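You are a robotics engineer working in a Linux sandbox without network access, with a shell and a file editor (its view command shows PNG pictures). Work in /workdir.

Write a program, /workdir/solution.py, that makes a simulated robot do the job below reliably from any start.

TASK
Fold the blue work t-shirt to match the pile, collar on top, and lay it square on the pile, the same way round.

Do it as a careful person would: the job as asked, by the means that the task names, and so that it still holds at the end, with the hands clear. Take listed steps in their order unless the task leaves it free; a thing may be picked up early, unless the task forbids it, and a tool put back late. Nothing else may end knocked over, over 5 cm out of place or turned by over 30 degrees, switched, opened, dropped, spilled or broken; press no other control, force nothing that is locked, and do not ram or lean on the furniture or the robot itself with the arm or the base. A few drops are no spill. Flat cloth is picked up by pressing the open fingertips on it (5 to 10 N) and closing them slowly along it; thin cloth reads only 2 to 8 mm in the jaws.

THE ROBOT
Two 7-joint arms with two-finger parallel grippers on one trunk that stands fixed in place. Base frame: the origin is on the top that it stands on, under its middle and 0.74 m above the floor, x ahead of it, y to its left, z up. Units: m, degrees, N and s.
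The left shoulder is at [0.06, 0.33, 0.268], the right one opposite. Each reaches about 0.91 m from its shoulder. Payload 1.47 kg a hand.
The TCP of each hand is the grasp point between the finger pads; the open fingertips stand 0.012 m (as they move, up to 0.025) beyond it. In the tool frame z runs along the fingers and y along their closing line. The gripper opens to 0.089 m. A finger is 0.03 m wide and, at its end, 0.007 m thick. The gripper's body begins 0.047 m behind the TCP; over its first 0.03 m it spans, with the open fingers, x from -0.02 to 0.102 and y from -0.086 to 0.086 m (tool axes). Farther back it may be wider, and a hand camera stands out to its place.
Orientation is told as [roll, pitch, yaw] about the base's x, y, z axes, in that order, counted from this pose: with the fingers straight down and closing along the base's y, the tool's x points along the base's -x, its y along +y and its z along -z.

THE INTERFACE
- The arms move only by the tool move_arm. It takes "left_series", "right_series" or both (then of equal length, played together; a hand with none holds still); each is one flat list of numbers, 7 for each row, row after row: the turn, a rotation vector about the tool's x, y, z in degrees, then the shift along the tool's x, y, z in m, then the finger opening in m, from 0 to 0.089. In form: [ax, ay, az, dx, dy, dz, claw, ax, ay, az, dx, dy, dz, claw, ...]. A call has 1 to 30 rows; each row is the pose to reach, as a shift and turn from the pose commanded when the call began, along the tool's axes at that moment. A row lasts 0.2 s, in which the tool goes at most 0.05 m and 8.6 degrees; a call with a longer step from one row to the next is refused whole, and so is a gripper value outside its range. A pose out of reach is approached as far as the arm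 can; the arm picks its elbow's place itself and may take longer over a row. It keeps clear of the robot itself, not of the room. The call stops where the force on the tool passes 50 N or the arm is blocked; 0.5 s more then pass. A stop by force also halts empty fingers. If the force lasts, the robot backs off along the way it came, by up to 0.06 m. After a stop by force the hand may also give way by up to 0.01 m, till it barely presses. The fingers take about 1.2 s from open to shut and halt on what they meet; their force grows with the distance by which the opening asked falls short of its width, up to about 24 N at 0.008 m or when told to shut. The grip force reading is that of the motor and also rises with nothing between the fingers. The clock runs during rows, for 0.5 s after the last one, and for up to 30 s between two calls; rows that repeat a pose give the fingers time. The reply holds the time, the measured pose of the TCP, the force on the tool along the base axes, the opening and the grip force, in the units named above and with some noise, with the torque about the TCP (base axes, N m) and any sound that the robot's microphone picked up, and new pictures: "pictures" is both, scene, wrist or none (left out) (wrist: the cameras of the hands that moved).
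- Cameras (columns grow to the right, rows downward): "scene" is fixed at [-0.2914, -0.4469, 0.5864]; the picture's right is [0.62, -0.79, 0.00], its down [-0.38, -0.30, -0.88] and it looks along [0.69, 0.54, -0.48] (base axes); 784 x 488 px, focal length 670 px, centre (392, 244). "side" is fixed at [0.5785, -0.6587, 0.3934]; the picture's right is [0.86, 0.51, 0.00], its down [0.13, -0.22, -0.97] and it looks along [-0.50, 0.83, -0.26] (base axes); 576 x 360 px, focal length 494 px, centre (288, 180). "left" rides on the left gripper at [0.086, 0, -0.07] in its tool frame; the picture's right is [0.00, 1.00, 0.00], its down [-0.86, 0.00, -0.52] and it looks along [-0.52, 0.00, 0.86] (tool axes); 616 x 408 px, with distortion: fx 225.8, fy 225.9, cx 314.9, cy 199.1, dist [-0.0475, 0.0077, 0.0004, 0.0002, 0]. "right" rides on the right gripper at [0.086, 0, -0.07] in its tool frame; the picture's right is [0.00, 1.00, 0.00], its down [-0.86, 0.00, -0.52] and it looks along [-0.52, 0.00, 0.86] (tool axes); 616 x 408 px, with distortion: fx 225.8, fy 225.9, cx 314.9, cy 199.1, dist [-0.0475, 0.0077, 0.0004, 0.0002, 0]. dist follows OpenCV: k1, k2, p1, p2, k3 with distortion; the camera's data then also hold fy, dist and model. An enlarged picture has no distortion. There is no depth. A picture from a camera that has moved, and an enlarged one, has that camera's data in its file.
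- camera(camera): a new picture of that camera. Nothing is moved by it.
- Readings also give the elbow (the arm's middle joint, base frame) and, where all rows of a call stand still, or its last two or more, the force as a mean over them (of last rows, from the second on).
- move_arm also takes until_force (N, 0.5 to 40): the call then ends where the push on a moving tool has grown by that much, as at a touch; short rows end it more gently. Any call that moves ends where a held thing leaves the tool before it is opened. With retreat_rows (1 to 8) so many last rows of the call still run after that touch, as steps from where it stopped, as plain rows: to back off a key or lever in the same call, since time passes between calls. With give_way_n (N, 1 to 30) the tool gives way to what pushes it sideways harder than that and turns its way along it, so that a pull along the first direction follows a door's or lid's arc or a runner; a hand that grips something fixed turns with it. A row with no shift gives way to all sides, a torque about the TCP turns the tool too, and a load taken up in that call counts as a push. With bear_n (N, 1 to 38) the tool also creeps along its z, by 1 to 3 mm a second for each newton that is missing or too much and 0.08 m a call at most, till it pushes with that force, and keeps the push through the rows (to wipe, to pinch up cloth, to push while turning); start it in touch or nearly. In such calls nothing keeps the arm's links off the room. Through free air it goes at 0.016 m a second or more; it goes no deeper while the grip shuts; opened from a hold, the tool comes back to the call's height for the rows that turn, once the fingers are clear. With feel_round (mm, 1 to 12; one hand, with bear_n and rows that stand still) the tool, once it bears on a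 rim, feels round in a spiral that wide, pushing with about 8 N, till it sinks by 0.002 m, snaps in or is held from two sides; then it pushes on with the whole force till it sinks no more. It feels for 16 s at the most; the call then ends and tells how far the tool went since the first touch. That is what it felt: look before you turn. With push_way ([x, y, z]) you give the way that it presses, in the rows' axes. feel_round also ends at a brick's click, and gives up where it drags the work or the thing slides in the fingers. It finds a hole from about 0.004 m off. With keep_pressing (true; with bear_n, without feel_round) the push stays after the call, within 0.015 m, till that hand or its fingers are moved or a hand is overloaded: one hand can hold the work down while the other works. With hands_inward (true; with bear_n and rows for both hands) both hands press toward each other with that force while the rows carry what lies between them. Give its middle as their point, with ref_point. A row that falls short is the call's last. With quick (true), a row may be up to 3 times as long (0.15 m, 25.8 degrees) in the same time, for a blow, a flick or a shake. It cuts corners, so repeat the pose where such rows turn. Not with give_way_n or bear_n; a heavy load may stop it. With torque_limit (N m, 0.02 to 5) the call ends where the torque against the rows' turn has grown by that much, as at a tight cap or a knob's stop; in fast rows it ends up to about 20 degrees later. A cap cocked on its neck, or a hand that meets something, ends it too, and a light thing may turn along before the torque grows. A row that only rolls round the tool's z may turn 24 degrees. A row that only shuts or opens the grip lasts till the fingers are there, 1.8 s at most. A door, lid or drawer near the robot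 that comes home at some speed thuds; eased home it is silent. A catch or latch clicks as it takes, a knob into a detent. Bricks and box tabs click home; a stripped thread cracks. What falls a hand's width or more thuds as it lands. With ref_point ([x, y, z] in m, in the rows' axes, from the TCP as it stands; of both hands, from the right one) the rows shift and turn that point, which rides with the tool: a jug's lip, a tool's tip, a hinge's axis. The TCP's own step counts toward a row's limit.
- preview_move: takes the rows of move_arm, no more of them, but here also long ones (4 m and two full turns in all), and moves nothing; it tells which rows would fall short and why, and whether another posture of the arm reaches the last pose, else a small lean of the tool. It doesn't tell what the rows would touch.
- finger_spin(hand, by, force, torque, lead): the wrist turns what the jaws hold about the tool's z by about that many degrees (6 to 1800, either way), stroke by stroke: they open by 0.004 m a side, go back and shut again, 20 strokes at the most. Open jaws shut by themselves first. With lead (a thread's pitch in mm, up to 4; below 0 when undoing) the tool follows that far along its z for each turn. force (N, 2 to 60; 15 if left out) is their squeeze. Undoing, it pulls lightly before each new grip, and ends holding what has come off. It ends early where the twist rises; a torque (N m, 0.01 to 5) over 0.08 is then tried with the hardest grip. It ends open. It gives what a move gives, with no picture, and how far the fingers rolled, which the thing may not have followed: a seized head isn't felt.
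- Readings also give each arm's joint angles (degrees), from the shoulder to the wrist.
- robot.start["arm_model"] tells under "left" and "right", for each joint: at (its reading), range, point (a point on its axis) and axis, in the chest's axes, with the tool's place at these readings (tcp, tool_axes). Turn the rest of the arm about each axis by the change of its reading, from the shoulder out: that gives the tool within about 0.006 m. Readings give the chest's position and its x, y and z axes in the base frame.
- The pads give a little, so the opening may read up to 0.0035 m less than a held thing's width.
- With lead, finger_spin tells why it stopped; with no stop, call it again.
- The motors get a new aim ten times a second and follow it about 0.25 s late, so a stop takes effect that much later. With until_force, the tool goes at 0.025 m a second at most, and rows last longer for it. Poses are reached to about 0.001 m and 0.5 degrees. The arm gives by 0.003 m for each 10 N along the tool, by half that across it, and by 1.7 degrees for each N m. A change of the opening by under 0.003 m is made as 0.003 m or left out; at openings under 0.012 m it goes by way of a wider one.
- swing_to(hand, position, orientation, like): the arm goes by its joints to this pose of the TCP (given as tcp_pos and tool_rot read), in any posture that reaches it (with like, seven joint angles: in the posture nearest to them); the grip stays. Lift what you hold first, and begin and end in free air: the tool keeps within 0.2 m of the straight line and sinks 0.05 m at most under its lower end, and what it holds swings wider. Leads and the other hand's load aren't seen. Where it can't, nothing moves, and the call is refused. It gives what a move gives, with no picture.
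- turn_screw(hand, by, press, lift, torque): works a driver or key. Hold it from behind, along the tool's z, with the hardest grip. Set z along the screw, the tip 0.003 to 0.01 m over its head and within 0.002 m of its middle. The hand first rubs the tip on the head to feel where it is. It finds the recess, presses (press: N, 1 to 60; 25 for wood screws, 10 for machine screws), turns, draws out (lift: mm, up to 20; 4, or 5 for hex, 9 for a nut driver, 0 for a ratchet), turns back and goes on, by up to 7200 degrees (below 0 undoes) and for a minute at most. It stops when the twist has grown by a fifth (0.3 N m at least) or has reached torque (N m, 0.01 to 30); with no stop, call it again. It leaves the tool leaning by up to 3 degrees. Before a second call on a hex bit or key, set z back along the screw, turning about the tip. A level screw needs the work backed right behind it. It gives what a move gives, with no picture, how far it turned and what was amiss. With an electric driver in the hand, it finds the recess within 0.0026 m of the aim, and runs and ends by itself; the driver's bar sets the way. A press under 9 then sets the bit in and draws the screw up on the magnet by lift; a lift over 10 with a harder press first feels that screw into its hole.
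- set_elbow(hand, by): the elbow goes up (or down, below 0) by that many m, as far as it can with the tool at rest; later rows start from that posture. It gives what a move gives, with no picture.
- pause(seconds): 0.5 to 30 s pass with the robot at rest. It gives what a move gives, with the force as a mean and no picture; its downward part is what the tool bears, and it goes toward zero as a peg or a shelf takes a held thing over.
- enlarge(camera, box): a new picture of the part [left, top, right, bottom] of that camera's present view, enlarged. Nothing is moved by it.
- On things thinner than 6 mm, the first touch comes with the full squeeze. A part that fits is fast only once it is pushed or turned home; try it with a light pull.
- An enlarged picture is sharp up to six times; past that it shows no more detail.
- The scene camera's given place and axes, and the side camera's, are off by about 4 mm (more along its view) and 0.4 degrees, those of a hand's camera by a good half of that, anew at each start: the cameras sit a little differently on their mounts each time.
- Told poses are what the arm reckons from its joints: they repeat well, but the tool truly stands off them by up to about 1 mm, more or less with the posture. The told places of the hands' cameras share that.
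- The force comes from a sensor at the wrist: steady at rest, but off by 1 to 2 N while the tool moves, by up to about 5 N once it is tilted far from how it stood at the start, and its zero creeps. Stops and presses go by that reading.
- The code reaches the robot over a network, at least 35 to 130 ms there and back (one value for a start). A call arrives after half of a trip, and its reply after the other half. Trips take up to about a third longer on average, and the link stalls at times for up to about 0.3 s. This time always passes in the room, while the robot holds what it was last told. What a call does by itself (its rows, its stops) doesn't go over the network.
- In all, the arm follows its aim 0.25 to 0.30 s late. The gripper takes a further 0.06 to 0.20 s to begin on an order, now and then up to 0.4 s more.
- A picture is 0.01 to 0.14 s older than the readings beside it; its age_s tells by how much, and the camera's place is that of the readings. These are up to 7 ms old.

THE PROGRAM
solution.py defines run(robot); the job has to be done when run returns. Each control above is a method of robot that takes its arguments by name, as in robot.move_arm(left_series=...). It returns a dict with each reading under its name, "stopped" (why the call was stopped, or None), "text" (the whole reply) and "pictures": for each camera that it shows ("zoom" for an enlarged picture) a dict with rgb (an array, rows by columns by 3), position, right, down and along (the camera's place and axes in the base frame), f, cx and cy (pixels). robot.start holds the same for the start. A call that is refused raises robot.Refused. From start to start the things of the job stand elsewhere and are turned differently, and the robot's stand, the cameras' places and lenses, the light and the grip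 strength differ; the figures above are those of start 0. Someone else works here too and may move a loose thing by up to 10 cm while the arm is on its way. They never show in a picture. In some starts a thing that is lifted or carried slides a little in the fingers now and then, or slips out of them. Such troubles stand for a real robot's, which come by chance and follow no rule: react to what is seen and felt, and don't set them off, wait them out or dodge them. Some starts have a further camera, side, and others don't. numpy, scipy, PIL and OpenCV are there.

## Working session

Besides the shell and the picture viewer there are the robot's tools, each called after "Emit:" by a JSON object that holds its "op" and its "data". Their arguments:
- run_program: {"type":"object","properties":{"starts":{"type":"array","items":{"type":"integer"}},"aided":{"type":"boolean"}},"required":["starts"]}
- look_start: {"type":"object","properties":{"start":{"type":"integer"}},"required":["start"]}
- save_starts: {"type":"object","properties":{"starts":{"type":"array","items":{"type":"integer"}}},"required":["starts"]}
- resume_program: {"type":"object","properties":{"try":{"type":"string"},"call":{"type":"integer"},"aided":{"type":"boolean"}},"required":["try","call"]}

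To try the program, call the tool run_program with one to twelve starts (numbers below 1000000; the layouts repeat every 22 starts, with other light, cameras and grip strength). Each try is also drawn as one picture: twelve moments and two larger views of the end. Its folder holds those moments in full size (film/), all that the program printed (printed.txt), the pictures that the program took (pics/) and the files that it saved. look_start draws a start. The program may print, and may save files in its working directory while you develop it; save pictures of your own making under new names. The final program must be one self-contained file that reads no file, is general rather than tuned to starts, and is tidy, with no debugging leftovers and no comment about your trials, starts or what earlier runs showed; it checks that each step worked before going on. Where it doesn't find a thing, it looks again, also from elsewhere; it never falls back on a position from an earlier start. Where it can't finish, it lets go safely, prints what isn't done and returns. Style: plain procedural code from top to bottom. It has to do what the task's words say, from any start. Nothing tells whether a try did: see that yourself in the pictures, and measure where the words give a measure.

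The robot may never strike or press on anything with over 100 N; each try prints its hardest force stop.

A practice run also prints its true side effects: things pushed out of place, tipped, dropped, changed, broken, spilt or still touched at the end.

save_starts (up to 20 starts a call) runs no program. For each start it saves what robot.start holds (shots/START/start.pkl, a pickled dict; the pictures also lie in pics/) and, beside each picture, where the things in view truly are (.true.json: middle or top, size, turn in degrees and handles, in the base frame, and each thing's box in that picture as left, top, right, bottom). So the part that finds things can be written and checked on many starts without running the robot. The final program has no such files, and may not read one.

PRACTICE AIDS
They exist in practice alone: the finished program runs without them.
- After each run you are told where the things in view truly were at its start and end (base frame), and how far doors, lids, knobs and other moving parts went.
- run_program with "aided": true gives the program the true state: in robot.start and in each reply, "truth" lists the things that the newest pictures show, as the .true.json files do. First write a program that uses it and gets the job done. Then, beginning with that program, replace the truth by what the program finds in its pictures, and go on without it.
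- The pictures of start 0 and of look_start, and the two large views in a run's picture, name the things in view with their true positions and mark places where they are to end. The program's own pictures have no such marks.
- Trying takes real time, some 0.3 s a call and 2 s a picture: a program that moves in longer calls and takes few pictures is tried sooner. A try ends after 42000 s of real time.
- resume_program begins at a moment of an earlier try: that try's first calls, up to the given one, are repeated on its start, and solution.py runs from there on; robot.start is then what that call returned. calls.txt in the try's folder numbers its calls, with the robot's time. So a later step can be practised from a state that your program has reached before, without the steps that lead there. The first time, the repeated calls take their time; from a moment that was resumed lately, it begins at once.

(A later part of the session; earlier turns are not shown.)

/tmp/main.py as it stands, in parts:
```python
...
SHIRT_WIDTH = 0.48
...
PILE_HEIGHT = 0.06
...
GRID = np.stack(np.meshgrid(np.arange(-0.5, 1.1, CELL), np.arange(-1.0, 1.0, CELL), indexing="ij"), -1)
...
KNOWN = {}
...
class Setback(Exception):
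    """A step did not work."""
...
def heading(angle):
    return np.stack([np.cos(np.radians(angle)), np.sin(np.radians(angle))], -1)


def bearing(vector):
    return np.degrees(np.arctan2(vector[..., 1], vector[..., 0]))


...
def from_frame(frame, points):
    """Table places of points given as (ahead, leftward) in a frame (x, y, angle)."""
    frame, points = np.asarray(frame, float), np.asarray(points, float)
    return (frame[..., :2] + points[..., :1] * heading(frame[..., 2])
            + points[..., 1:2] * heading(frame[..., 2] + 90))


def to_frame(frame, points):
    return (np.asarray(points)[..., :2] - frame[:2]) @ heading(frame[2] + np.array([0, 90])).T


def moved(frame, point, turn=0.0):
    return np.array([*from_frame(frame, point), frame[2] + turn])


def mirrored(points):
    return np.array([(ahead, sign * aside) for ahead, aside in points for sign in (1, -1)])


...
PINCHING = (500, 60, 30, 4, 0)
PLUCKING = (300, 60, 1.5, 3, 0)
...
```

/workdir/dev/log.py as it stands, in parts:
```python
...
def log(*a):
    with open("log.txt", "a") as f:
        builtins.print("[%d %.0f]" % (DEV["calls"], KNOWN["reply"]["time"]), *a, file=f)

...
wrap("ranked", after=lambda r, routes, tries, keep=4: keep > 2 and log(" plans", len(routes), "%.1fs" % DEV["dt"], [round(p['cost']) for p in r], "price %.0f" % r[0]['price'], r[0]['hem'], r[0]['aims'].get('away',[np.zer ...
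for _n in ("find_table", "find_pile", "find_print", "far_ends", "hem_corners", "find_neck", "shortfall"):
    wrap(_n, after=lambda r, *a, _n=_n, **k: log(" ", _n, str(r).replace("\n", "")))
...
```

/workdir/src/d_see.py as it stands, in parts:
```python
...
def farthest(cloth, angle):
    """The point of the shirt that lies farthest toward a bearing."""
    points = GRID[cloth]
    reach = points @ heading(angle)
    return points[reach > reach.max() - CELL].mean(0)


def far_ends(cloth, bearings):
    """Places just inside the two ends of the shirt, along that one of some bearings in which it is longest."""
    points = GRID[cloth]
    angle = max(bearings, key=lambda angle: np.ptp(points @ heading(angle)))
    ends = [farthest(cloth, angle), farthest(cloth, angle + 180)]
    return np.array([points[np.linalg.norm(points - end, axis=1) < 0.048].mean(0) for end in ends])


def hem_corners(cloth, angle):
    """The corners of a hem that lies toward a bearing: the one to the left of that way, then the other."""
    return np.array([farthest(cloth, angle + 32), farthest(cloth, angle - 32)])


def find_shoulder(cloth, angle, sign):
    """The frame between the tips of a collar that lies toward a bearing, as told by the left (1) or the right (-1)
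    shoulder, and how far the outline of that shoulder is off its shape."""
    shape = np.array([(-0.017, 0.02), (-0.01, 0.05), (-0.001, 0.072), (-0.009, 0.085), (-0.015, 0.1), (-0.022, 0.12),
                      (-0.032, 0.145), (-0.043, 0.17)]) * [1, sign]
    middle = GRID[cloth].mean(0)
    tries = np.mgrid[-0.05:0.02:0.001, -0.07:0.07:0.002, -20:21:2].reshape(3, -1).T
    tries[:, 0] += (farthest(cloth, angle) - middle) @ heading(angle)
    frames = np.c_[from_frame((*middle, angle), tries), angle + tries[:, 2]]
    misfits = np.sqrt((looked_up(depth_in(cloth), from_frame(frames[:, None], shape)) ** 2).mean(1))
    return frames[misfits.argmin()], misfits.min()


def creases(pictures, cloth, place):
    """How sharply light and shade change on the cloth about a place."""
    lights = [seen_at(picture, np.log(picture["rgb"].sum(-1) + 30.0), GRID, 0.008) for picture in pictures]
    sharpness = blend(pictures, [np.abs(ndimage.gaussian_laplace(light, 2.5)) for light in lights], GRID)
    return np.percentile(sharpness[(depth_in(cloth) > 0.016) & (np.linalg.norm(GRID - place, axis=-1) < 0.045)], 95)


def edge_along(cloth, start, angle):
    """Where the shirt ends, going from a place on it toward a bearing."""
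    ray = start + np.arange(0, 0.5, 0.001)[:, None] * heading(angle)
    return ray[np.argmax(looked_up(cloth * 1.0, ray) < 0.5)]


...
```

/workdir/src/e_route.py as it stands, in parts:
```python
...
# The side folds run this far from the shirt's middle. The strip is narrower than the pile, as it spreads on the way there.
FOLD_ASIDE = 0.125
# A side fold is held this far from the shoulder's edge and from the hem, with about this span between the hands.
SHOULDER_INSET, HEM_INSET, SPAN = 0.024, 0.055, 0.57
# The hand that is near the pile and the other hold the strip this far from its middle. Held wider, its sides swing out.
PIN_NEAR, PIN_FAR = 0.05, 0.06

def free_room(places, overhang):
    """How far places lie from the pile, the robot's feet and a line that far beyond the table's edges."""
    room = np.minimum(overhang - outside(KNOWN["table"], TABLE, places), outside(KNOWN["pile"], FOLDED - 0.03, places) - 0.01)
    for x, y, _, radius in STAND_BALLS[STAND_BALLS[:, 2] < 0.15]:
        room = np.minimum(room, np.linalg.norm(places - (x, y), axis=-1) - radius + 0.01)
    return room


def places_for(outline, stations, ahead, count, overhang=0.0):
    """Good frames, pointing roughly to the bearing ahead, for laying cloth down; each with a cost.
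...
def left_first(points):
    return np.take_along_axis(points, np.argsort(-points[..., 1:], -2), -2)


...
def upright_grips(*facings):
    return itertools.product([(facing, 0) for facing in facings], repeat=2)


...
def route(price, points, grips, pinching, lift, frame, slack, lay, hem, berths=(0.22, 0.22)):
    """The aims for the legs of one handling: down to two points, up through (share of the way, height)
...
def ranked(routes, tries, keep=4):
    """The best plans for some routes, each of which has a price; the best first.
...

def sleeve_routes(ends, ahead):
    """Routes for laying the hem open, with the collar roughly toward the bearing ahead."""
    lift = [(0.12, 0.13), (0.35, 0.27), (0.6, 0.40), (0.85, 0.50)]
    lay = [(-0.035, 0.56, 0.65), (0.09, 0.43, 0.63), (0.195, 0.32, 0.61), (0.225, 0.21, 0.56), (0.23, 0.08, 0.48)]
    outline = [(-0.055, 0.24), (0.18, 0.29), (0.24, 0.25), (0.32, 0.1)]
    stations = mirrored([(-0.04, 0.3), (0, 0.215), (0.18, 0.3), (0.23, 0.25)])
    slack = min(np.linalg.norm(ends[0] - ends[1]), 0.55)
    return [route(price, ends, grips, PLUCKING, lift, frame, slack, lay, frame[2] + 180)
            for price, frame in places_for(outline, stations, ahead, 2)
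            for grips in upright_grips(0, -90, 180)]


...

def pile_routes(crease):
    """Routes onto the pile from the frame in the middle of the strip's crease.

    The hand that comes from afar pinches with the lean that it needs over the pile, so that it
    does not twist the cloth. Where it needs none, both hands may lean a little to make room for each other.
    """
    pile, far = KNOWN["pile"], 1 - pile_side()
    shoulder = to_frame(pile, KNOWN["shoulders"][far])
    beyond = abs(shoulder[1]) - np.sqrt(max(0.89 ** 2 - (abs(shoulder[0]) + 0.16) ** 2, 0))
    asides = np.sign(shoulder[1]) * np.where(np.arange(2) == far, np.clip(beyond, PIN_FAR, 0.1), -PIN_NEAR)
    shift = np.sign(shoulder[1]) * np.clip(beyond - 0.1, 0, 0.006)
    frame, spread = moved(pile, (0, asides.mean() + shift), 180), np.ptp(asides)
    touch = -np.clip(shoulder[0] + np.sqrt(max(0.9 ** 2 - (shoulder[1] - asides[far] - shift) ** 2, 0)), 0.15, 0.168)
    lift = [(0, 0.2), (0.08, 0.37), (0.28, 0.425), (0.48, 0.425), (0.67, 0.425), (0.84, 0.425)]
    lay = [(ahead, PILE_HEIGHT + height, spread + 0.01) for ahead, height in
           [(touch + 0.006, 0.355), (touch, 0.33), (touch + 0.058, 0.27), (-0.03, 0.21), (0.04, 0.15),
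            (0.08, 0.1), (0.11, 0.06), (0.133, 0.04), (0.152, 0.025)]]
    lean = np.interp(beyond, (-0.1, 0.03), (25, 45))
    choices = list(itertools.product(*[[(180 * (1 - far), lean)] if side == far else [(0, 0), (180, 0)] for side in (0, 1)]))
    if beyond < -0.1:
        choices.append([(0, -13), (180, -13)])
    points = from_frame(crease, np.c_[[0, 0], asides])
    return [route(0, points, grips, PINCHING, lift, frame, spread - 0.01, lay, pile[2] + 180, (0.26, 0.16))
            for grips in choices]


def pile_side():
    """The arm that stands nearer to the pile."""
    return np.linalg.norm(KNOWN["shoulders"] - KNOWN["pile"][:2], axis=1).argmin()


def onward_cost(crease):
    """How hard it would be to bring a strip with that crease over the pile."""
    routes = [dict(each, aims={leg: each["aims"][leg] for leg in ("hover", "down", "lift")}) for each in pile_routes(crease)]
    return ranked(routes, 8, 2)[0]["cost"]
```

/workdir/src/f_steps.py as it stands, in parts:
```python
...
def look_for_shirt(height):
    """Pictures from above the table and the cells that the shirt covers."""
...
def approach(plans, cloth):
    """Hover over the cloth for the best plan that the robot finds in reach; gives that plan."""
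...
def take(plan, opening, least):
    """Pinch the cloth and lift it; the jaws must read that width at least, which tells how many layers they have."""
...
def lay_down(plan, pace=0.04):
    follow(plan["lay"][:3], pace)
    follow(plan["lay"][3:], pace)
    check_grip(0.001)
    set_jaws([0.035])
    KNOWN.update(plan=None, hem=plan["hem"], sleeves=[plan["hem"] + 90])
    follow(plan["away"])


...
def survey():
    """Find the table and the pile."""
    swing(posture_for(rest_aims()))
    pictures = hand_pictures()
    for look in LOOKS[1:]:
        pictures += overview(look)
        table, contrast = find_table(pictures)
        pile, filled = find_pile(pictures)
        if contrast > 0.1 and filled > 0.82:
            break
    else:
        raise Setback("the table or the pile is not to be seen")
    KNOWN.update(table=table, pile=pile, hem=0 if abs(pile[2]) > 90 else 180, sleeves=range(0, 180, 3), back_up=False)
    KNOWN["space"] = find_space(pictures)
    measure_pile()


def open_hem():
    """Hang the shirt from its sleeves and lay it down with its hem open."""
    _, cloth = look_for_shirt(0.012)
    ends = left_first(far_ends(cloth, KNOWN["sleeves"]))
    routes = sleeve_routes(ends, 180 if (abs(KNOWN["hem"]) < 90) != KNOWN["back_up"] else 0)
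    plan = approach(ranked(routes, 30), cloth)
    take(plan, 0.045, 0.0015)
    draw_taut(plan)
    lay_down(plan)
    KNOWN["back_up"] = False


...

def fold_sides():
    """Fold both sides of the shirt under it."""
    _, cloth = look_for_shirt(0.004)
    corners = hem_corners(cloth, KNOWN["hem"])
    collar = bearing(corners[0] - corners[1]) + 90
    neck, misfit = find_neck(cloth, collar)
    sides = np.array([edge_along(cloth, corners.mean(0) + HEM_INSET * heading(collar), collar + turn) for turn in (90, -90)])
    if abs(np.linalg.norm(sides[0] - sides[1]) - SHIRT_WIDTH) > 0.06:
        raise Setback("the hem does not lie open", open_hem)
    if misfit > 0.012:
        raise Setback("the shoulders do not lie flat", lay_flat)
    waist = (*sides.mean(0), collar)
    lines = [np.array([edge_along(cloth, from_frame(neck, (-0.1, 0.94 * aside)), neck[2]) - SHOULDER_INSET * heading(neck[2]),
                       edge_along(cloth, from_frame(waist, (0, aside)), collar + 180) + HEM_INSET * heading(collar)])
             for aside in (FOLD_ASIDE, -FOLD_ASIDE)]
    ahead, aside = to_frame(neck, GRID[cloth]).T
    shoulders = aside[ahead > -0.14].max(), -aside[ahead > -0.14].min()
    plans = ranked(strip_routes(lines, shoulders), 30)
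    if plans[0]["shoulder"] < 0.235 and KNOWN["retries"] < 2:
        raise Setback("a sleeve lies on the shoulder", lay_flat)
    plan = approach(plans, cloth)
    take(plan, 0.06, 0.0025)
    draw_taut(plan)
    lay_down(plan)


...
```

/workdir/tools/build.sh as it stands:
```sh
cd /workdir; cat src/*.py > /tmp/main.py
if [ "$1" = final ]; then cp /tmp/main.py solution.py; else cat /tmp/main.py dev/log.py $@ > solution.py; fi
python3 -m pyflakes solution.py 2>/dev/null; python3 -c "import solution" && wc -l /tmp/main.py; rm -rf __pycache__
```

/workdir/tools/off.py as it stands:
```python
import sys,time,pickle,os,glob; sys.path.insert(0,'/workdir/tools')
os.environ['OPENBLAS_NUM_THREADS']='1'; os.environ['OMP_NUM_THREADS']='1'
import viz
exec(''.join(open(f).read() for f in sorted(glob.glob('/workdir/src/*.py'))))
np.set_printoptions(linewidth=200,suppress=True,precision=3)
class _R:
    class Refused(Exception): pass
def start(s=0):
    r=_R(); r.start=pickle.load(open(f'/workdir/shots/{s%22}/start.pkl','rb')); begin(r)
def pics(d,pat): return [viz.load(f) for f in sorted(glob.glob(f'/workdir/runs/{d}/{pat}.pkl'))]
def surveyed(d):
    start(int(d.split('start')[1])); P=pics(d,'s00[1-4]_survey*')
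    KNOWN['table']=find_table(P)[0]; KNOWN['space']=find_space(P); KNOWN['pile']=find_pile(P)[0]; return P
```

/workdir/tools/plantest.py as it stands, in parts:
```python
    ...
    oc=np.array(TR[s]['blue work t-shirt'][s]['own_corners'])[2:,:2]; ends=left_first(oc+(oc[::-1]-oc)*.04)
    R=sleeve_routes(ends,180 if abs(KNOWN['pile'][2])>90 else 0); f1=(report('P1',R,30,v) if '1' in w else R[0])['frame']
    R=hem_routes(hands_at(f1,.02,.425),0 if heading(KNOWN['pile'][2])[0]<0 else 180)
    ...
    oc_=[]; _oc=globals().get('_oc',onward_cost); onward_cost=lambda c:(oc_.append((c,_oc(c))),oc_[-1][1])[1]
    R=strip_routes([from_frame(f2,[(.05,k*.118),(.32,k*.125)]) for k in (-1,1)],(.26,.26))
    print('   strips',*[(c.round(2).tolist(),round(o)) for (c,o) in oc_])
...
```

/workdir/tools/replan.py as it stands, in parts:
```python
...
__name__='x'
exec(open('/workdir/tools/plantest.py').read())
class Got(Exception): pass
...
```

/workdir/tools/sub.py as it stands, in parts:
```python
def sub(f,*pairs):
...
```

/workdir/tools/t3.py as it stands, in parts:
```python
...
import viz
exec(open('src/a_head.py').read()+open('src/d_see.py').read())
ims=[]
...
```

View /workdir/view/a.jpg

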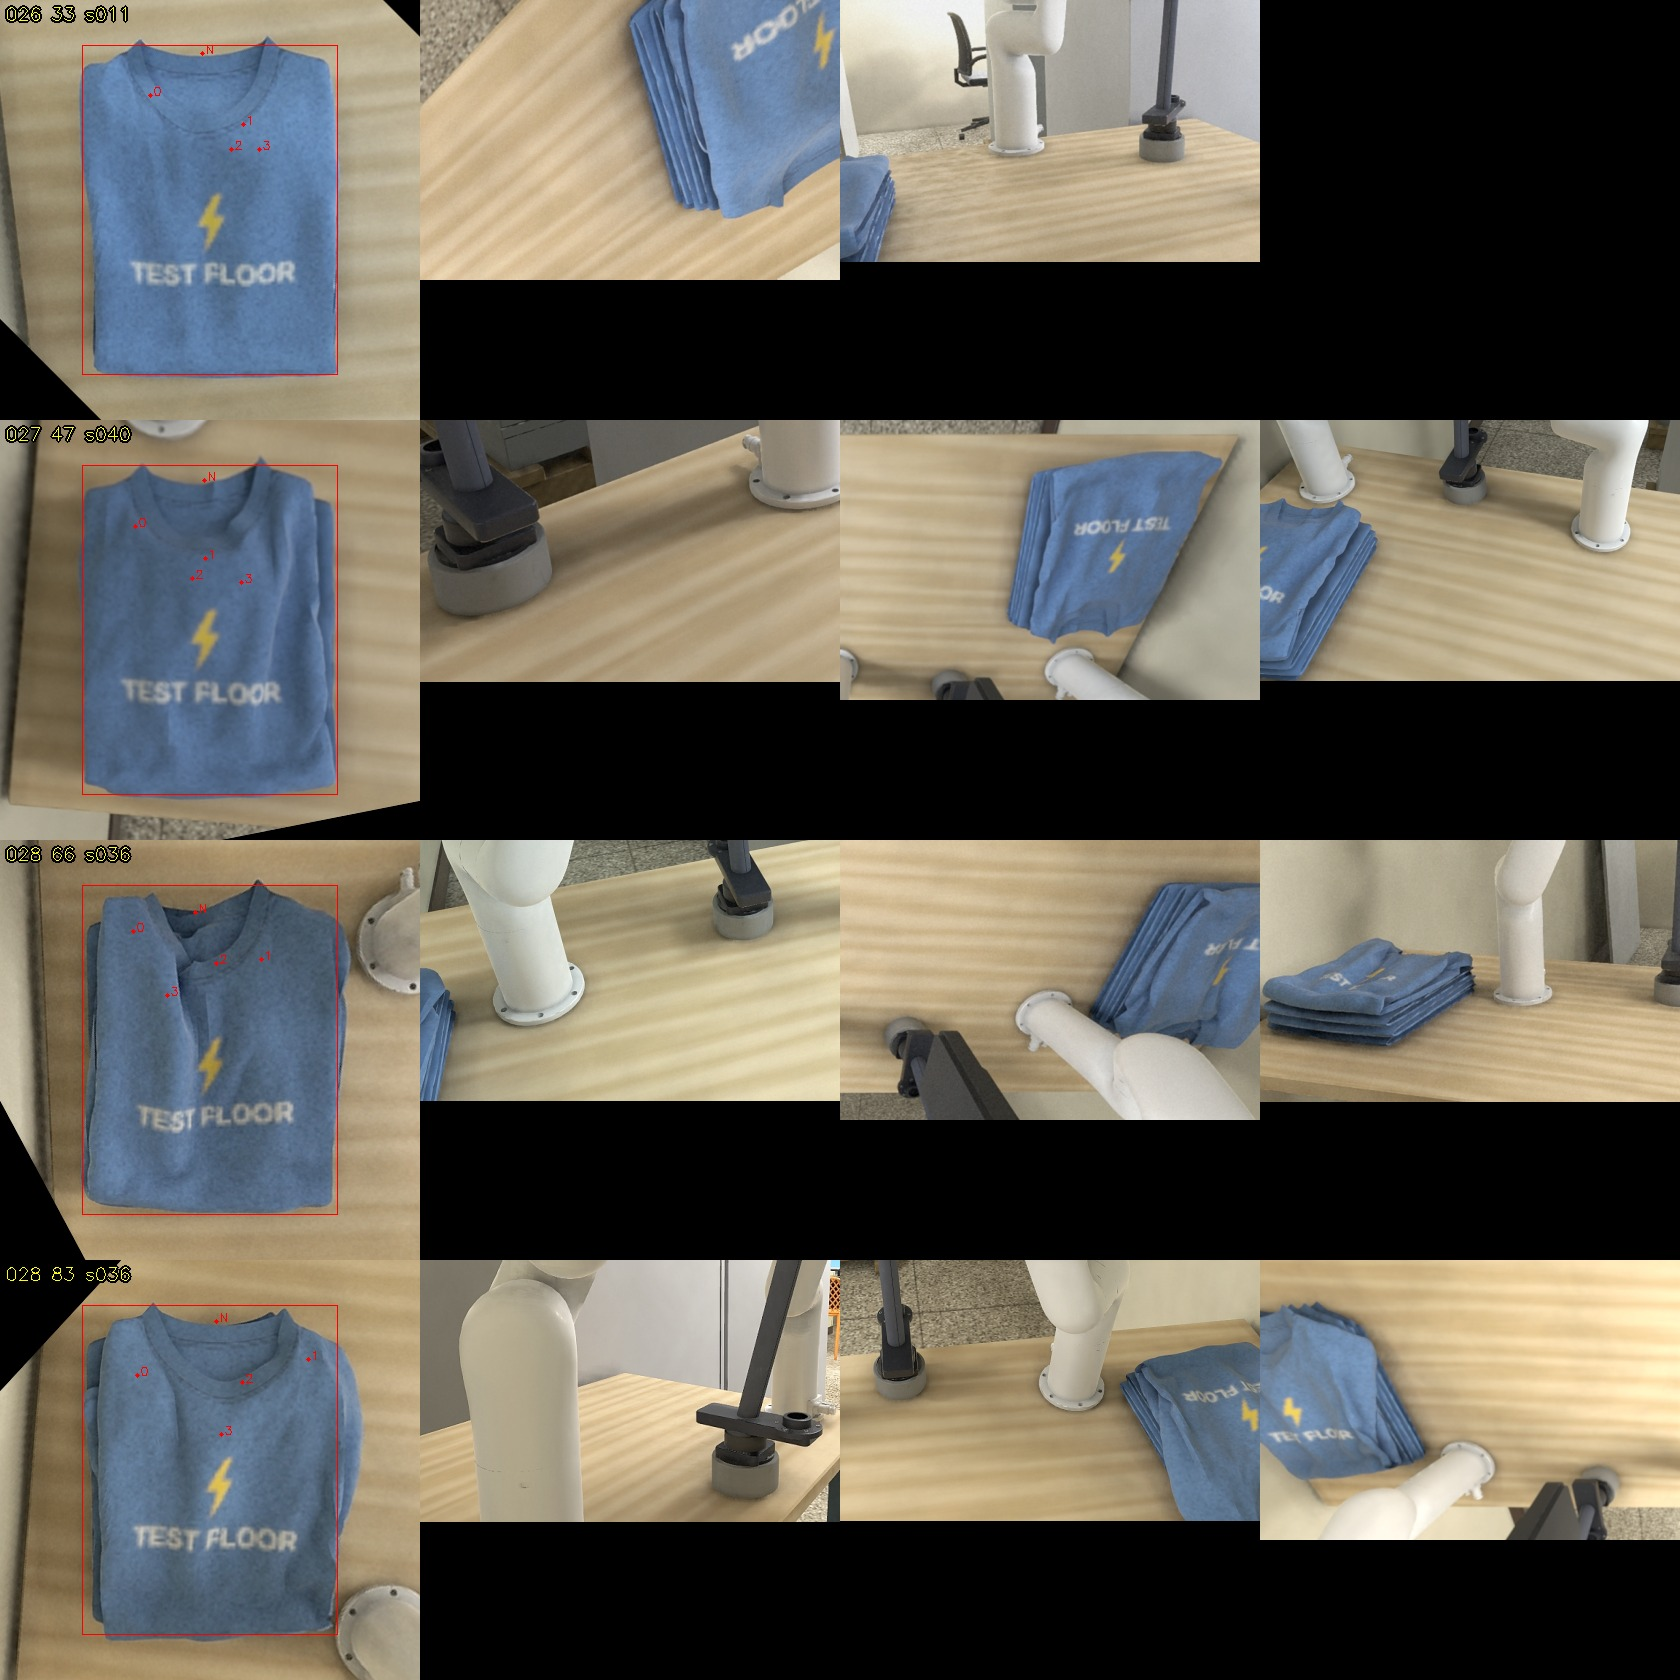

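```bash
cd /workdir && cp -r src /tmp/src028 && cat > /tmp/e.py <<'E'
exec(open('/workdir/tools/sub.py').read())
sub('e_route.py',
'FOLD_ASIDE = 0.125','FOLD_ASIDE = 0.128',
('# The hand that is near the pile and the other hold','\n\n\ndef free_room'),'''# The strip is held this far from its middle. Held wider, its sides swing out; held closer, its collar buckles.
CREASE_ASIDE = 0.06''',
('def sleeve_routes','def pile_routes'),'''def sleeve_routes(ends, ahead, height, spread):
    """Routes for laying the hem open, with the collar roughly toward the bearing ahead.

    The shirt hangs free at that height, and is taut within that spread.
    """
    lift = [(0.12, 0.13), (0.35, 0.27), (0.6, 0.4), (0.85, height - 0.06)]
    lay = [(-0.035, height, spread), (0.085, height - 0.13, spread - 0.02), (0.185, height - 0.24, spread - 0.04),
           (0.21, 0.21, min(spread, 0.56)), (0.175, 0.08, min(spread, 0.5))]
    outline = [(-0.075, 0.24), (0.14, 0.29), (0.2, 0.26), (0.305, 0.1)]
    stations = mirrored([(-0.04, 0.3), (0, 0.215), (0.17, 0.3), (0.21, 0.25)])
    slack = min(np.linalg.norm(ends[0] - ends[1]), spread - 0.1)
    return [route(price, left_first(ends), grips, PLUCKING, lift, frame, slack, lay, frame[2] + 180)
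            for price, frame in places_for(outline, stations, ahead, 2)
            for grips in upright_grips(0, -90, 180)]


def hem_routes(corners, ahead):
    """Routes for laying the shirt flat, with a pleat to shorten it and the hem roughly toward the bearing ahead."""
    lift = [(0.05, 0.14), (0.2, 0.30), (0.45, 0.46), (0.72, 0.61)]
    lay = [(-0.01, 0.695, 0.44)] + [(ahead, height, 0.423) for ahead, height in [
        (0.1, 0.555), (0.195, 0.44), (0.24, 0.39), (0.088, 0.235), (0.215, 0.13), (0.298, 0.048), (0.321, 0.014)]]
    outline = [(-0.01, 0.07), (0.075, 0.2), (0.14, 0.28), (0.23, 0.3), (0.375, 0.24)]
    stations = mirrored([(0.02, 0.215), (0.1, 0.215), (0.32, 0.215)])
    slack = min(np.linalg.norm(corners[0] - corners[1]), 0.39)
    return [route(price, left_first(corners), grips, PLUCKING, lift, frame, slack, lay, frame[2])
            for price, frame in places_for(outline, stations, ahead, 3, 0.01)
            for grips in upright_grips(ahead + 135, ahead + 45)]


def strip_routes(fold_lines, doubts):
    """Routes for the side folds from the ends (shoulder, hem) of the left and the right fold line.

    Each line comes with a doubt whether its shoulder lies flat.
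    """
    lift = [(0.05, 0.13), (0.25, 0.27), (0.5, 0.38), (0.75, 0.46)]
    lay = [(ahead, height, SPAN + 0.02) for ahead, height in [(0.092, 0.506), (-0.031, 0.37), (-0.117, 0.31), (-0.138, 0.251),
                                                              (-0.012, 0.14), (0.047, 0.076), (0.105, 0.018)]]
    outline = [(-SPAN / 2 - 0.035, 0.13), (SPAN / 2 + 0.015, 0.13), (SPAN / 2 + 0.045, 0.07)]
    stations = [((SPAN / 2, aside), (-SPAN / 2, aside)) for aside in (-FOLD_ASIDE, 0, FOLD_ASIDE)] + [mirrored([(-0.03, 0.13)])]
    strips = sorted((price + onward_cost(moved(strip, (-0.04, 0))), tuple(strip))
                    for collar in (90, -90) for price, strip in places_for(outline, stations, collar, 3, 0.03))
    return [dict(route(price + 60 * doubt ** 3, line if strip[2] > 0 else line[::-1], grips, PINCHING, lift,
                       moved(strip, (0, 0), turn), SPAN - 0.04, lay, strip[2] + 180), doubt=doubt)
            for price, strip in strips[:3] for turn, line, doubt in zip((90, -90), fold_lines, doubts)
            for grips in upright_grips(0, 180)]


''',
('def pile_routes','def pile_side'),'''def pile_routes(crease):
    """Routes onto the pile from the frame in the middle of the strip's crease.

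    The hand that comes from afar pinches with the lean that it needs over the pile, so that it
    does not twist the cloth. Where it needs none, both hands may lean a little to make room for each other.
    Where its reach is short, it holds the strip nearer to the edge, and lower, which swings the collar away from it.
    """
    pile, far = KNOWN["pile"], 1 - pile_side()
    shoulder = to_frame(pile, KNOWN["shoulders"][far])
    beyond = abs(shoulder[1]) - np.sqrt(max(0.89 ** 2 - (abs(shoulder[0]) + 0.16) ** 2, 0))
    aside, short = np.clip(beyond, CREASE_ASIDE, 0.085), np.clip(beyond - 0.085, 0, 0.02) * (shoulder[0] < 0)
    asides = np.sign(shoulder[1]) * np.where(np.arange(2) == far, aside, -CREASE_ASIDE)
    frame, spread = moved(pile, (0, asides.mean()), 180), np.ptp(asides)
    touch = -np.clip(shoulder[0] + np.sqrt(max(0.9 ** 2 - (abs(shoulder[1]) - aside - short) ** 2, 0)), 0.15, 0.178)
    lift = [(0, 0.2), (0.08, 0.37), (0.28, 0.425), (0.48, 0.425), (0.67, 0.425), (0.84, 0.425)]
    lay = [(ahead, PILE_HEIGHT + height, spread + 0.01) for ahead, height in
           [(touch + 0.006, 0.355), (touch, 0.33), (touch + 0.058, 0.27), (-0.03, 0.21), (0.04, 0.15),
            (0.08, 0.1), (0.11, 0.06), (0.133, 0.04), (0.152, 0.025)]]
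    lean = np.interp(beyond, (-0.1, 0.03), (25, 45))
    choices = list(itertools.product(*[[(180 * (1 - far), lean)] if side == far else [(0, 0), (180, 0)] for side in (0, 1)]))
    if beyond < -0.1:
        choices.append([(0, -13), (180, -13)])
    points = from_frame(crease, np.c_[[0, 0], asides])
    routes = [route(0, points, grips, PINCHING, lift, frame, spread - 0.01, lay, pile[2] + 180, (0.26, 0.16))
              for grips in choices]
    dip = (short + 0.35 * (aside - CREASE_ASIDE)) / 4
    easing = [(*short * heading(pile[2] + 90 * np.sign(shoulder[1])), -dip if side == far else dip) for side in (0, 1)]
    for each in routes:
        for aims in each["aims"]["lift"][-1:] + each["aims"]["apart"] + each["aims"]["lay"]:
            aims[:, :3] += np.multiply(easing, np.interp(aims[:, 2].min() - PILE_HEIGHT, (0.15, 0.33), (0, 1)))
    return routes


''')
sub('d_see.py',('def far_ends','def hem_corners'),'''def just_inside(cloth, ends):
    """Places a finger's width inside some ends of the shirt."""
    points = GRID[cloth]
    return np.array([points[np.linalg.norm(points - end, axis=1) < 0.048].mean(0) for end in ends])


def far_ends(cloth):
    """The two ends of the shirt, the way it is longest."""
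    points = GRID[cloth]
    angle = max(range(0, 180, 3), key=lambda angle: np.ptp(points @ heading(angle)))
    return np.array([farthest(cloth, angle), farthest(cloth, angle + 180)])


''',('def hem_corners','def find_shoulder'),'''def corners_toward(cloth, angle):
    """The shirt's corners toward a bearing: the one to the left of that way, then the other."""
    return np.array([farthest(cloth, angle + 32), farthest(cloth, angle - 32)])


''')
sub('f_steps.py','hem_corners(','corners_toward(',
', sleeves=[plan["hem"] + 90])',', spread_out=True)',
'sleeves=range(0, 180, 3), back_up','spread_out=False, back_up',
('def open_hem','    take(plan, 0.045'),'''def open_hem():
    """Hang the shirt from its sleeves and lay it down with its hem open."""
    _, cloth = look_for_shirt(0.012)
    ahead = 180 if (abs(KNOWN["hem"]) < 90) != KNOWN["back_up"] else 0
    if KNOWN["spread_out"]:
        routes = sleeve_routes(just_inside(cloth, corners_toward(cloth, KNOWN["hem"] + 180)), ahead, 0.65, 0.56)
    else:
        routes = sleeve_routes(just_inside(cloth, far_ends(cloth)), ahead, 0.56, 0.65)
    plan = approach(ranked(routes, 30), cloth)
''',
('def fold_sides','    plan = approach(plans, cloth)'),'''def fold_line(pictures, cloth, waist, sign):
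    """The ends of the left (1) or the right (-1) side fold, and the doubt whether that shoulder lies flat: not above 1."""
    neck, misfit = find_shoulder(cloth, waist[2], sign)
    shoulder = edge_along(cloth, from_frame(neck, (-0.1, 0.94 * sign * FOLD_ASIDE)), neck[2]) - SHOULDER_INSET * heading(neck[2])
    hem = edge_along(cloth, from_frame(waist, (0, sign * FOLD_ASIDE)), waist[2] + 180) + HEM_INSET * heading(waist[2])
    return np.array([shoulder, hem]), max(misfit / 0.004, creases(pictures, cloth, shoulder) / 0.016)


def fold_sides():
    """Fold both sides of the shirt under it."""
    pictures, cloth = look_for_shirt(0.004)
    corners = corners_toward(cloth, KNOWN["hem"])
    collar = bearing(corners[0] - corners[1]) + 90
    sides = np.array([edge_along(cloth, corners.mean(0) + HEM_INSET * heading(collar), collar + turn) for turn in (90, -90)])
    if abs(np.linalg.norm(sides[0] - sides[1]) - SHIRT_WIDTH) > 0.06:
        raise Setback("the hem does not lie open", open_hem)
    lines, doubts = zip(*[fold_line(pictures, cloth, (*sides.mean(0), collar), sign) for sign in (1, -1)])
    plans = ranked(strip_routes(lines, doubts), 30)
    if plans[0]["doubt"] > 1 + 0.3 * KNOWN["retries"] or plans[0]["clash"] > 1:
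        raise Setback("no shoulder lies flat and in reach", open_hem)
''')
sub('dev/log.py','"far_ends", "hem_corners", "find_neck"','"just_inside", "corners_toward", "find_shoulder", "creases"')
sub('tools/plantest.py','>90 else 0); f1','>90 else 0,.56,.65); f1','(.32,k*.125)]) for k in (-1,1)],(.26,.26))','(.295,k*.128)]) for k in (-1,1)],(.4,.4))')
E
python3 /tmp/e.py; bash tools/build.sh; cat tools/p4plan.py; cat tools/fake.py | head -70
```

```text
1113 /tmp/main.py
exec(open('tools/replan.py').read())
def show(p,detail=True):
  run=np.concatenate([p[k] for k in p['aims']]); aims=np.concatenate(list(p['aims'].values()))
  F=faults(run,aims,1)**2; top=sorted([(F[:,j].sum(),NAMES[j],F[:,j].argmax()) for j in range(F.shape[1])])[::-1][:7]
  print(' cost',round(p['cost']),realinfo(run),' '.join('%s@%d:%.1f'%(n,k,v) for v,n,k in top if v>.3))
  if detail:
    for i in (0,1):
      _,_,tp,T=arm_chain(i,run[:,i]); I=lambda a:' '.join('%3d'%x for x in np.round(a))
      o=heading(bearing(aims[:,i,:2]-aims[:,1-i,:2])); print('   out  ',I(np.degrees(np.arctan2(-(T[:,:2,2]*o).sum(1),-T[:,2,2]))),'\n   twist',I(wrapped(bearing(T[:,:2,1])-bearing(aimed_axes(aims[:,i])[:,:2,1]))),'\n   roll ',I(np.degrees(np.arcsin(T[:,2,1]))),'\n   err  ',I(1000*np.linalg.norm(held_point(tp,T)-aims[:,i,:3],axis=1)))
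      print('   z.way',I(100*T[:,:2,2]@heading(p['hem'])))
    print(run[[2,-2]].round().reshape(2,14))
if sys.argv[0].endswith('p4plan.py'):
 for s in sys.argv[2:]:
  P=replan(s.replace('/','_start'),'lay_on_pile'); print(s,KNOWN['pile'],[round(q['cost']) for q in P])
  for p in P[:int(sys.argv[1])]: show(p)
# kinematic stand-in for the robot: checks that the program runs through
import sys,os,pickle; sys.path[:0]=['/workdir','/workdir/tools']
os.environ['OPENBLAS_NUM_THREADS']='1'
import viz, numpy as np, solution as S
from scipy.spatial.transform import Rotation
s=int(sys.argv[1]); os.makedirs('/tmp/fake',exist_ok=True); os.chdir('/tmp/fake'); os.system('rm -f *')
class R:
    class Refused(Exception): pass
    start=pickle.load(open(f'/workdir/shots/{s}/start.pkl','rb')); r=dict(start)
    def swing_to(o,hand,position,orientation,like):
        o.r.update({hand+'_tcp_pos':position,hand+'_tool_rot':orientation,hand+'_joint angles':like}); return dict(o.r)
    def move_arm(o,**a):
        for i,h in enumerate(S.HANDS):
            if h+'_series' in a:
                rows=np.reshape(a[h+'_series'],(-1,7)); assert len(rows)<=30
                assert np.linalg.norm(np.diff(np.r_[[[0,0,0]],rows[:,3:6]],axis=0),axis=1).max()<.05
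                p,A=S.pose_now(i); o.r[h+'_tcp_pos']=p+A@rows[-1,3:6]
                o.r[h+'_tool_rot']=Rotation.from_matrix(A@Rotation.from_rotvec(rows[-1,:3],degrees=True).as_matrix()*[-1,1,-1]).as_euler('xyz',degrees=True)
                q=S.readings('joint angles')[i]
                for row in rows:
                    T=A@Rotation.from_rotvec(row[:3],degrees=True).as_matrix(); P=p+A@row[3:6]+S.FINGERTIP*T[:,2]
                    for _ in range(4):
                        pl,tu,tip,tool=[x[0] for x in S.arm_chain(i,q[None])]; ax=np.einsum('kij,kj->ki',tu,S.KNOWN['arms'][i]['axis'])
                        J=np.c_[np.cross(ax,tip-pl),ax].T; q=q+np.degrees(J.T@np.linalg.solve(J@J.T+1e-4*np.eye(6),np.r_[P-tip,Rotation.from_matrix(T@tool.T).as_rotvec()]))
                o.r[h+'_joint angles']=q
                o.r[h+'_gripper_width']=max(rows[-1,6],.007)
        return dict(o.r)
    def camera(o,camera,box=None): return {'pictures':{camera:viz.load(f'/workdir/runs/005_start{s}/top_{camera}.pkl') if camera in S.HANDS else o.start['pictures'][camera]}}
    enlarge=camera
    def pause(o,seconds): return dict(o.r)
    def preview_move(o,**a): return {'text':'every row is in reach'}
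S.run(R()); print(open('log.txt').read())
```

```bash
cd /workdir && (python3 tools/plantest.py 1234 15,5,0 > /tmp/a1.txt 2>&1 &) ; timeout 575 python3 tools/plantest.py 1234 16,17,13 > /tmp/a2.txt 2>&1; sleep 20; cat /tmp/a1.txt /tmp/a2.txt | cut -c1-250
```

```text
15 ('b', 0.558, -0.352, 140)
  P1 17s [54, 55, 56, 56] price 40 [  0.382   0.074 225.   ] err 0.000 dq 2 hard 0.0 0.279 0.299 body 0.024 arms 0.212 
  P2 12s [31, 34, 35, 35] price 15 [ 0.16  -0.118 45.   ] err 0.000 dq 5 hard 0.0 0.377 0.282 body 0.028 arms 0.160 Llean@2:3
   strips ([0.26, -0.25, 80.0], 144) ([0.25, -0.14, -95.0], 5) ([0.22, 0.02, -70.0], 26)
  P3 24s [60, 61, 61, 68] price 42 [ 0.25  -0.178 -5.   ] err 0.001 dq 6 hard 0.0 0.277 0.106 body 0.019 arms 0.018 Rlevel@11:3
  P4 41s [7, 8, 9, 11] price 0 [ 0.558 -0.352 50.   ] err 0.000 dq 1 hard 0.0 0.089 0.217 body 0.046 arms 0.018 
5 ('B', 0.547, -0.457, 142)
  P1 19s [27, 28, 32, 33] price 9 [  0.412   0.02  215.   ] err 0.003 dq 3 hard 0.0 0.294 0.237 body 0.023 arms 0.203 
  P2 14s [18, 20, 20, 23] price 4 [ 0.196 -0.142 45.   ] err 0.000 dq 4 hard 0.0 0.391 0.223 body 0.038 arms 0.161 
   strips ([0.37, -0.01, 125.0], 20) ([0.26, -0.09, 105.0], 17) ([0.25, -0.01, -70.0], 21) ([0.35, 0.1, -45.0], 11)
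  P3 24s [48, 49, 49, 49] price 31 [ 0.382  0.068 45.   ] err 0.001 dq 2 hard 0.0 0.351 0.197 body 0.014 arms 0.018 
  P4 40s [17, 21, 21, 22] price 0 [ 0.537 -0.449 52.   ] err 0.003 dq 2 hard 0.0 0.091 0.230 body 0.078 arms 0.018 
0 ('A', 0.188, -0.59, 87)
  P1 18s [27, 29, 29, 29] price 13 [  0.4    -0.118 180.   ] err 0.000 dq 0 hard 0.0 0.288 0.063 body 0.017 arms 0.247 Llean@1:3
  P2 11s [33, 35, 38, 39] price 18 [0.112 0.002 0.   ] err 0.000 dq 6 hard 0.0 0.311 0.068 body 0.072 arms 0.180 
   strips ([0.36, -0.14, 90.0], 10) ([0.26, 0.04, 70.0], 13) ([0.28, -0.13, 110.0], 9) ([0.36, 0.13, -90.0], 22) ([0.26, -0.04, -70.0], 13) ([0.28, 0.12, -110.0], 42)
  P3 23s [30, 30, 31, 33] price 19 [  0.358  -0.1   180.   ] err 0.000 dq 2 hard 0.0 0.300 0.166 body 0.064 arms 0.024 
  P4 42s [20, 20, 21, 24] price 0 [  0.189  -0.578 357.   ] err 0.000 dq 5 hard 0.0 0.035 0.162 body 0.049 arms 0.015 
16 ('b', 0.528, -0.394, 124)
  P1 16s [46, 46, 48, 51] price 31 [  0.388   0.062 225.   ] err 0.000 dq 2 hard 0.0 0.271 0.190 body 0.036 arms 0.219 Llean@2:2
  P2 12s [23, 26, 27, 28] price 8 [ 0.178 -0.154 45.   ] err 0.000 dq 3 hard 0.0 0.343 0.287 body 0.044 arms 0.137 Llean@1:3
   strips ([0.33, -0.01, 125.0], 20) ([0.3, 0.07, -50.0], 5) ([0.23, 0.03, -70.0], 22)
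  P3 25s [63, 64, 66, 68] price 48 [  0.304   0.02  215.   ] err 0.002 dq 1 hard 0.0 0.287 0.287 body 0.016 arms 0.021 
  P4 42s [26, 28, 29, 42] price 0 [ 0.528 -0.394 34.   ] err 0.000 dq 11 hard 0.0 0.090 0.276 body 0.102 arms 0.014 Llean@9:2
17 ('C', 0.26, 0.58, -87)
  P1 18s [14, 14, 14, 15] price 4 [ 0.268  0.098 -5.   ] err 0.000 dq 0 hard 0.0 0.305 0.123 body 0.018 arms 0.282 
  P2 14s [16, 18, 19, 21] price 2 [  0.55    0.068 165.   ] err 0.000 dq 2 hard 0.0 0.325 0.132 body 0.066 arms 0.211 
   strips ([0.41, 0.01, 85.0], 11) ([0.34, 0.05, 65.0], 9) ([0.35, -0.11, 105.0], 11) ([0.4, 0.13, -90.0], 8) ([0.39, 0.11, -110.0], 8) ([0.3, -0.04, -70.0], 20)
  P3 24s [25, 25, 25, 25] price 15 [0.4   0.092 0.   ] err 0.000 dq 1 hard 0.0 0.301 0.069 body 0.057 arms 0.052 
  P4 41s [23, 23, 26, 30] price 0 [  0.261   0.568 183.   ] err 0.002 dq 1 hard 0.0 0.036 0.289 body 0.028 arms 0.023 Rlevel@18:3
13 ('D', 0.36, -0.25, 83)
  P1 20s [9, 9, 9, 10] price 2 [  0.454   0.236 175.   ] err 0.000 dq 0 hard 0.0 0.036 0.130 body 0.129 arms 0.197 
  P2 13s [13, 13, 16, 17] price 2 [  0.154   0.284 -10.   ] err 0.000 dq 3 hard 0.0 0.091 0.048 body 0.041 arms 0.123 
   strips ([0.4, 0.22, 95.0], 26) ([0.37, 0.22, 75.0], 27) ([0.34, 0.27, 115.0], 23) ([0.42, 0.29, -90.0], 51) ([0.37, 0.3, -110.0], 9) ([0.35, 0.3, -70.0], 96)
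  P3 23s [27, 27, 42, 42] price 20 [  0.352   0.26  -20.   ] err 0.000 dq 2 hard 0.0 0.037 0.110 body 0.091 arms 0.037 
  P4 41s [13, 19, 21, 30] price 0 [  0.36  -0.25 353.  ] err 0.001 dq 2 hard 0.0 0.045 0.052 body 0.061 arms 0.012 
```

```bash
cd /workdir && cat > dev/x_redo.py <<'E'

_fold = fold_sides
def fold_sides():
    if np.linalg.norm(KNOWN["pile"][:2] - (.528, -.394)) < .02:
        if KNOWN["retries"] == 0: look_for_shirt(.004); raise Setback("forced", open_hem)
        pictures, cloth = look_for_shirt(.004)
        for sign in (1, -1): fold_line(pictures, cloth, (*GRID[cloth].mean(0), KNOWN["hem"] + 180), sign)
        raise SystemError("test ends")
    _fold()
E
bash tools/build.sh dev/x_redo.py
```

```text
1113 /tmp/main.py
```

Emit:
{"op": "run_program", "data": {"starts": [103,82,93,105,88,51], "aided": true}}

```text
start 103: the program ran to its end; ended at 319 s after 125 calls; force stops 0; side effects: none; picture: runs/029_start103/film.png
truly, at the start (base frame, m): blue work t-shirt middle [0.209, 0.049, 0.02], its own corners (two of the hem, then the upper outer ends) [[0.403, -0.088, 0.002], [0.021, 0.173, 0.002], [-0.078, 0.17, 0.024], [0.463, -0.129, 0.013]], the middle of its top edge [0.186, 0.021, 0.041], 29% lying open; folded work t-shirt middle [0.558, -0.352, 0.049], turned 140.0 degrees; folded work t-shirt middle [0.553, -0.36, 0.029], turned 141.0 degrees; folded work t-shirt middle [0.551, -0.366, 0.009], turned 138.0 degrees
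truly, at the end (base frame, m): blue work t-shirt middle [0.563, -0.337, 0.074], its own corners (two of the hem, then the upper outer ends) [[0.524, -0.506, 0.07], [0.405, -0.383, 0.063], [0.517, -0.409, 0.067], [0.487, -0.376, 0.074]], the middle of its top edge [0.443, -0.474, 0.061], 28% lying open

start 82: the program ran to its end; ended at 283 s after 107 calls; force stops 0; side effects: none; picture: runs/029_start82/film.png
truly, at the start (base frame, m): blue work t-shirt middle [0.152, -0.049, 0.02], its own corners (two of the hem, then the upper outer ends) [[0.238, -0.27, 0.002], [0.073, 0.162, 0.002], [-0.023, 0.212, 0.017], [0.254, -0.347, 0.016]], the middle of its top edge [0.134, -0.036, 0.041], 28% lying open; folded work t-shirt middle [0.528, -0.394, 0.049], turned 124.0 degrees; folded work t-shirt middle [0.514, -0.391, 0.029], turned 125.0 degrees; folded work t-shirt middle [0.515, -0.401, 0.009], turned 123.0 degrees
truly, at the end (base frame, m): blue work t-shirt middle [0.278, 0.004, 0.018], its own corners (two of the hem, then the upper outer ends) [[0.593, -0.063, 0.003], [0.404, 0.032, 0.002], [0.195, 0.218, 0.001], [0.271, -0.149, 0.004]], the middle of its top edge [0.158, 0.121, 0.001], 27% lying open
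Setback in fold_sides: forced

start 93: the program ran to its end; ended at 343 s after 123 calls; force stops 0; side effects: none; picture: runs/029_start93/film.png
truly, at the start (base frame, m): blue work t-shirt middle [0.28, 0.023, 0.019], its own corners (two of the hem, then the upper outer ends) [[0.471, -0.121, 0.002], [0.089, 0.144, 0.002], [0.005, 0.136, 0.01], [0.536, -0.15, 0.01]], the middle of its top edge [0.206, -0.06, 0.002], 31% lying open; folded work t-shirt middle [0.547, -0.457, 0.049], turned 142.0 degrees; folded work t-shirt middle [0.542, -0.464, 0.029], turned 143.0 degrees; folded work t-shirt middle [0.544, -0.473, 0.009], turned 141.0 degrees
truly, at the end (base frame, m): blue work t-shirt middle [0.548, -0.441, 0.073], its own corners (two of the hem, then the upper outer ends) [[0.508, -0.584, 0.068], [0.446, -0.523, 0.07], [0.483, -0.504, 0.076], [0.475, -0.496, 0.088]], the middle of its top edge [0.444, -0.585, 0.061], 28% lying open

start 105: the program ran to its end; ended at 345 s after 123 calls; force stops 0; side effects: none; picture: runs/029_start105/film.png
truly, at the start (base frame, m): blue work t-shirt middle [0.206, 0.053, 0.02], its own corners (two of the hem, then the upper outer ends) [[0.295, 0.269, 0.002], [0.121, -0.157, 0.001], [0.153, -0.241, 0.017], [0.324, 0.34, 0.012]], the middle of its top edge [0.229, 0.014, 0.047], 29% lying open; folded work t-shirt middle [0.251, 0.57, 0.049], turned -85.0 degrees; folded work t-shirt middle [0.26, 0.572, 0.029], turned -84.0 degrees; folded work t-shirt middle [0.265, 0.576, 0.009], turned -87.0 degrees
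truly, at the end (base frame, m): blue work t-shirt middle [0.232, 0.558, 0.077], its own corners (two of the hem, then the upper outer ends) [[0.368, 0.648, 0.071], [0.347, 0.531, 0.069], [0.323, 0.544, 0.076], [0.322, 0.582, 0.082]], the middle of its top edge [0.405, 0.576, 0.061], 27% lying open

start 88: the program ran to its end; ended at 350 s after 125 calls; force stops 0; side effects: none; picture: runs/029_start88/film.png
truly, at the start (base frame, m): blue work t-shirt middle [0.246, -0.046, 0.019], its own corners (two of the hem, then the upper outer ends) [[0.33, -0.265, 0.002], [0.164, 0.165, 0.001], [0.09, 0.211, 0.021], [0.361, -0.33, 0.013]], the middle of its top edge [0.156, -0.067, 0.015], 30% lying open
truly, at the end (base frame, m): blue work t-shirt middle [0.204, -0.575, 0.073], its own corners (two of the hem, then the upper outer ends) [[0.052, -0.624, 0.072], [0.069, -0.496, 0.066], [0.099, -0.547, 0.07], [0.138, -0.571, 0.075]], the middle of its top edge [0.033, -0.565, 0.061], 29% lying open

start 51: the program ran to its end; ended at 340 s after 124 calls; force stops 0; side effects: none; picture: runs/029_start51/film.png
truly, at the start (base frame, m): blue work t-shirt middle [0.222, 0.047, 0.019], its own corners (two of the hem, then the upper outer ends) [[0.221, 0.281, 0.002], [0.236, -0.182, 0.002], [0.296, -0.239, 0.013], [0.207, 0.347, 0.017]], the middle of its top edge [0.305, 0.033, 0.038], 30% lying open
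truly, at the end (base frame, m): blue work t-shirt middle [0.216, 0.571, 0.076], its own corners (two of the hem, then the upper outer ends) [[0.34, 0.627, 0.072], [0.346, 0.541, 0.067], [0.309, 0.578, 0.073], [0.313, 0.574, 0.084]], the middle of its top edge [0.404, 0.58, 0.061], 28% lying open
```

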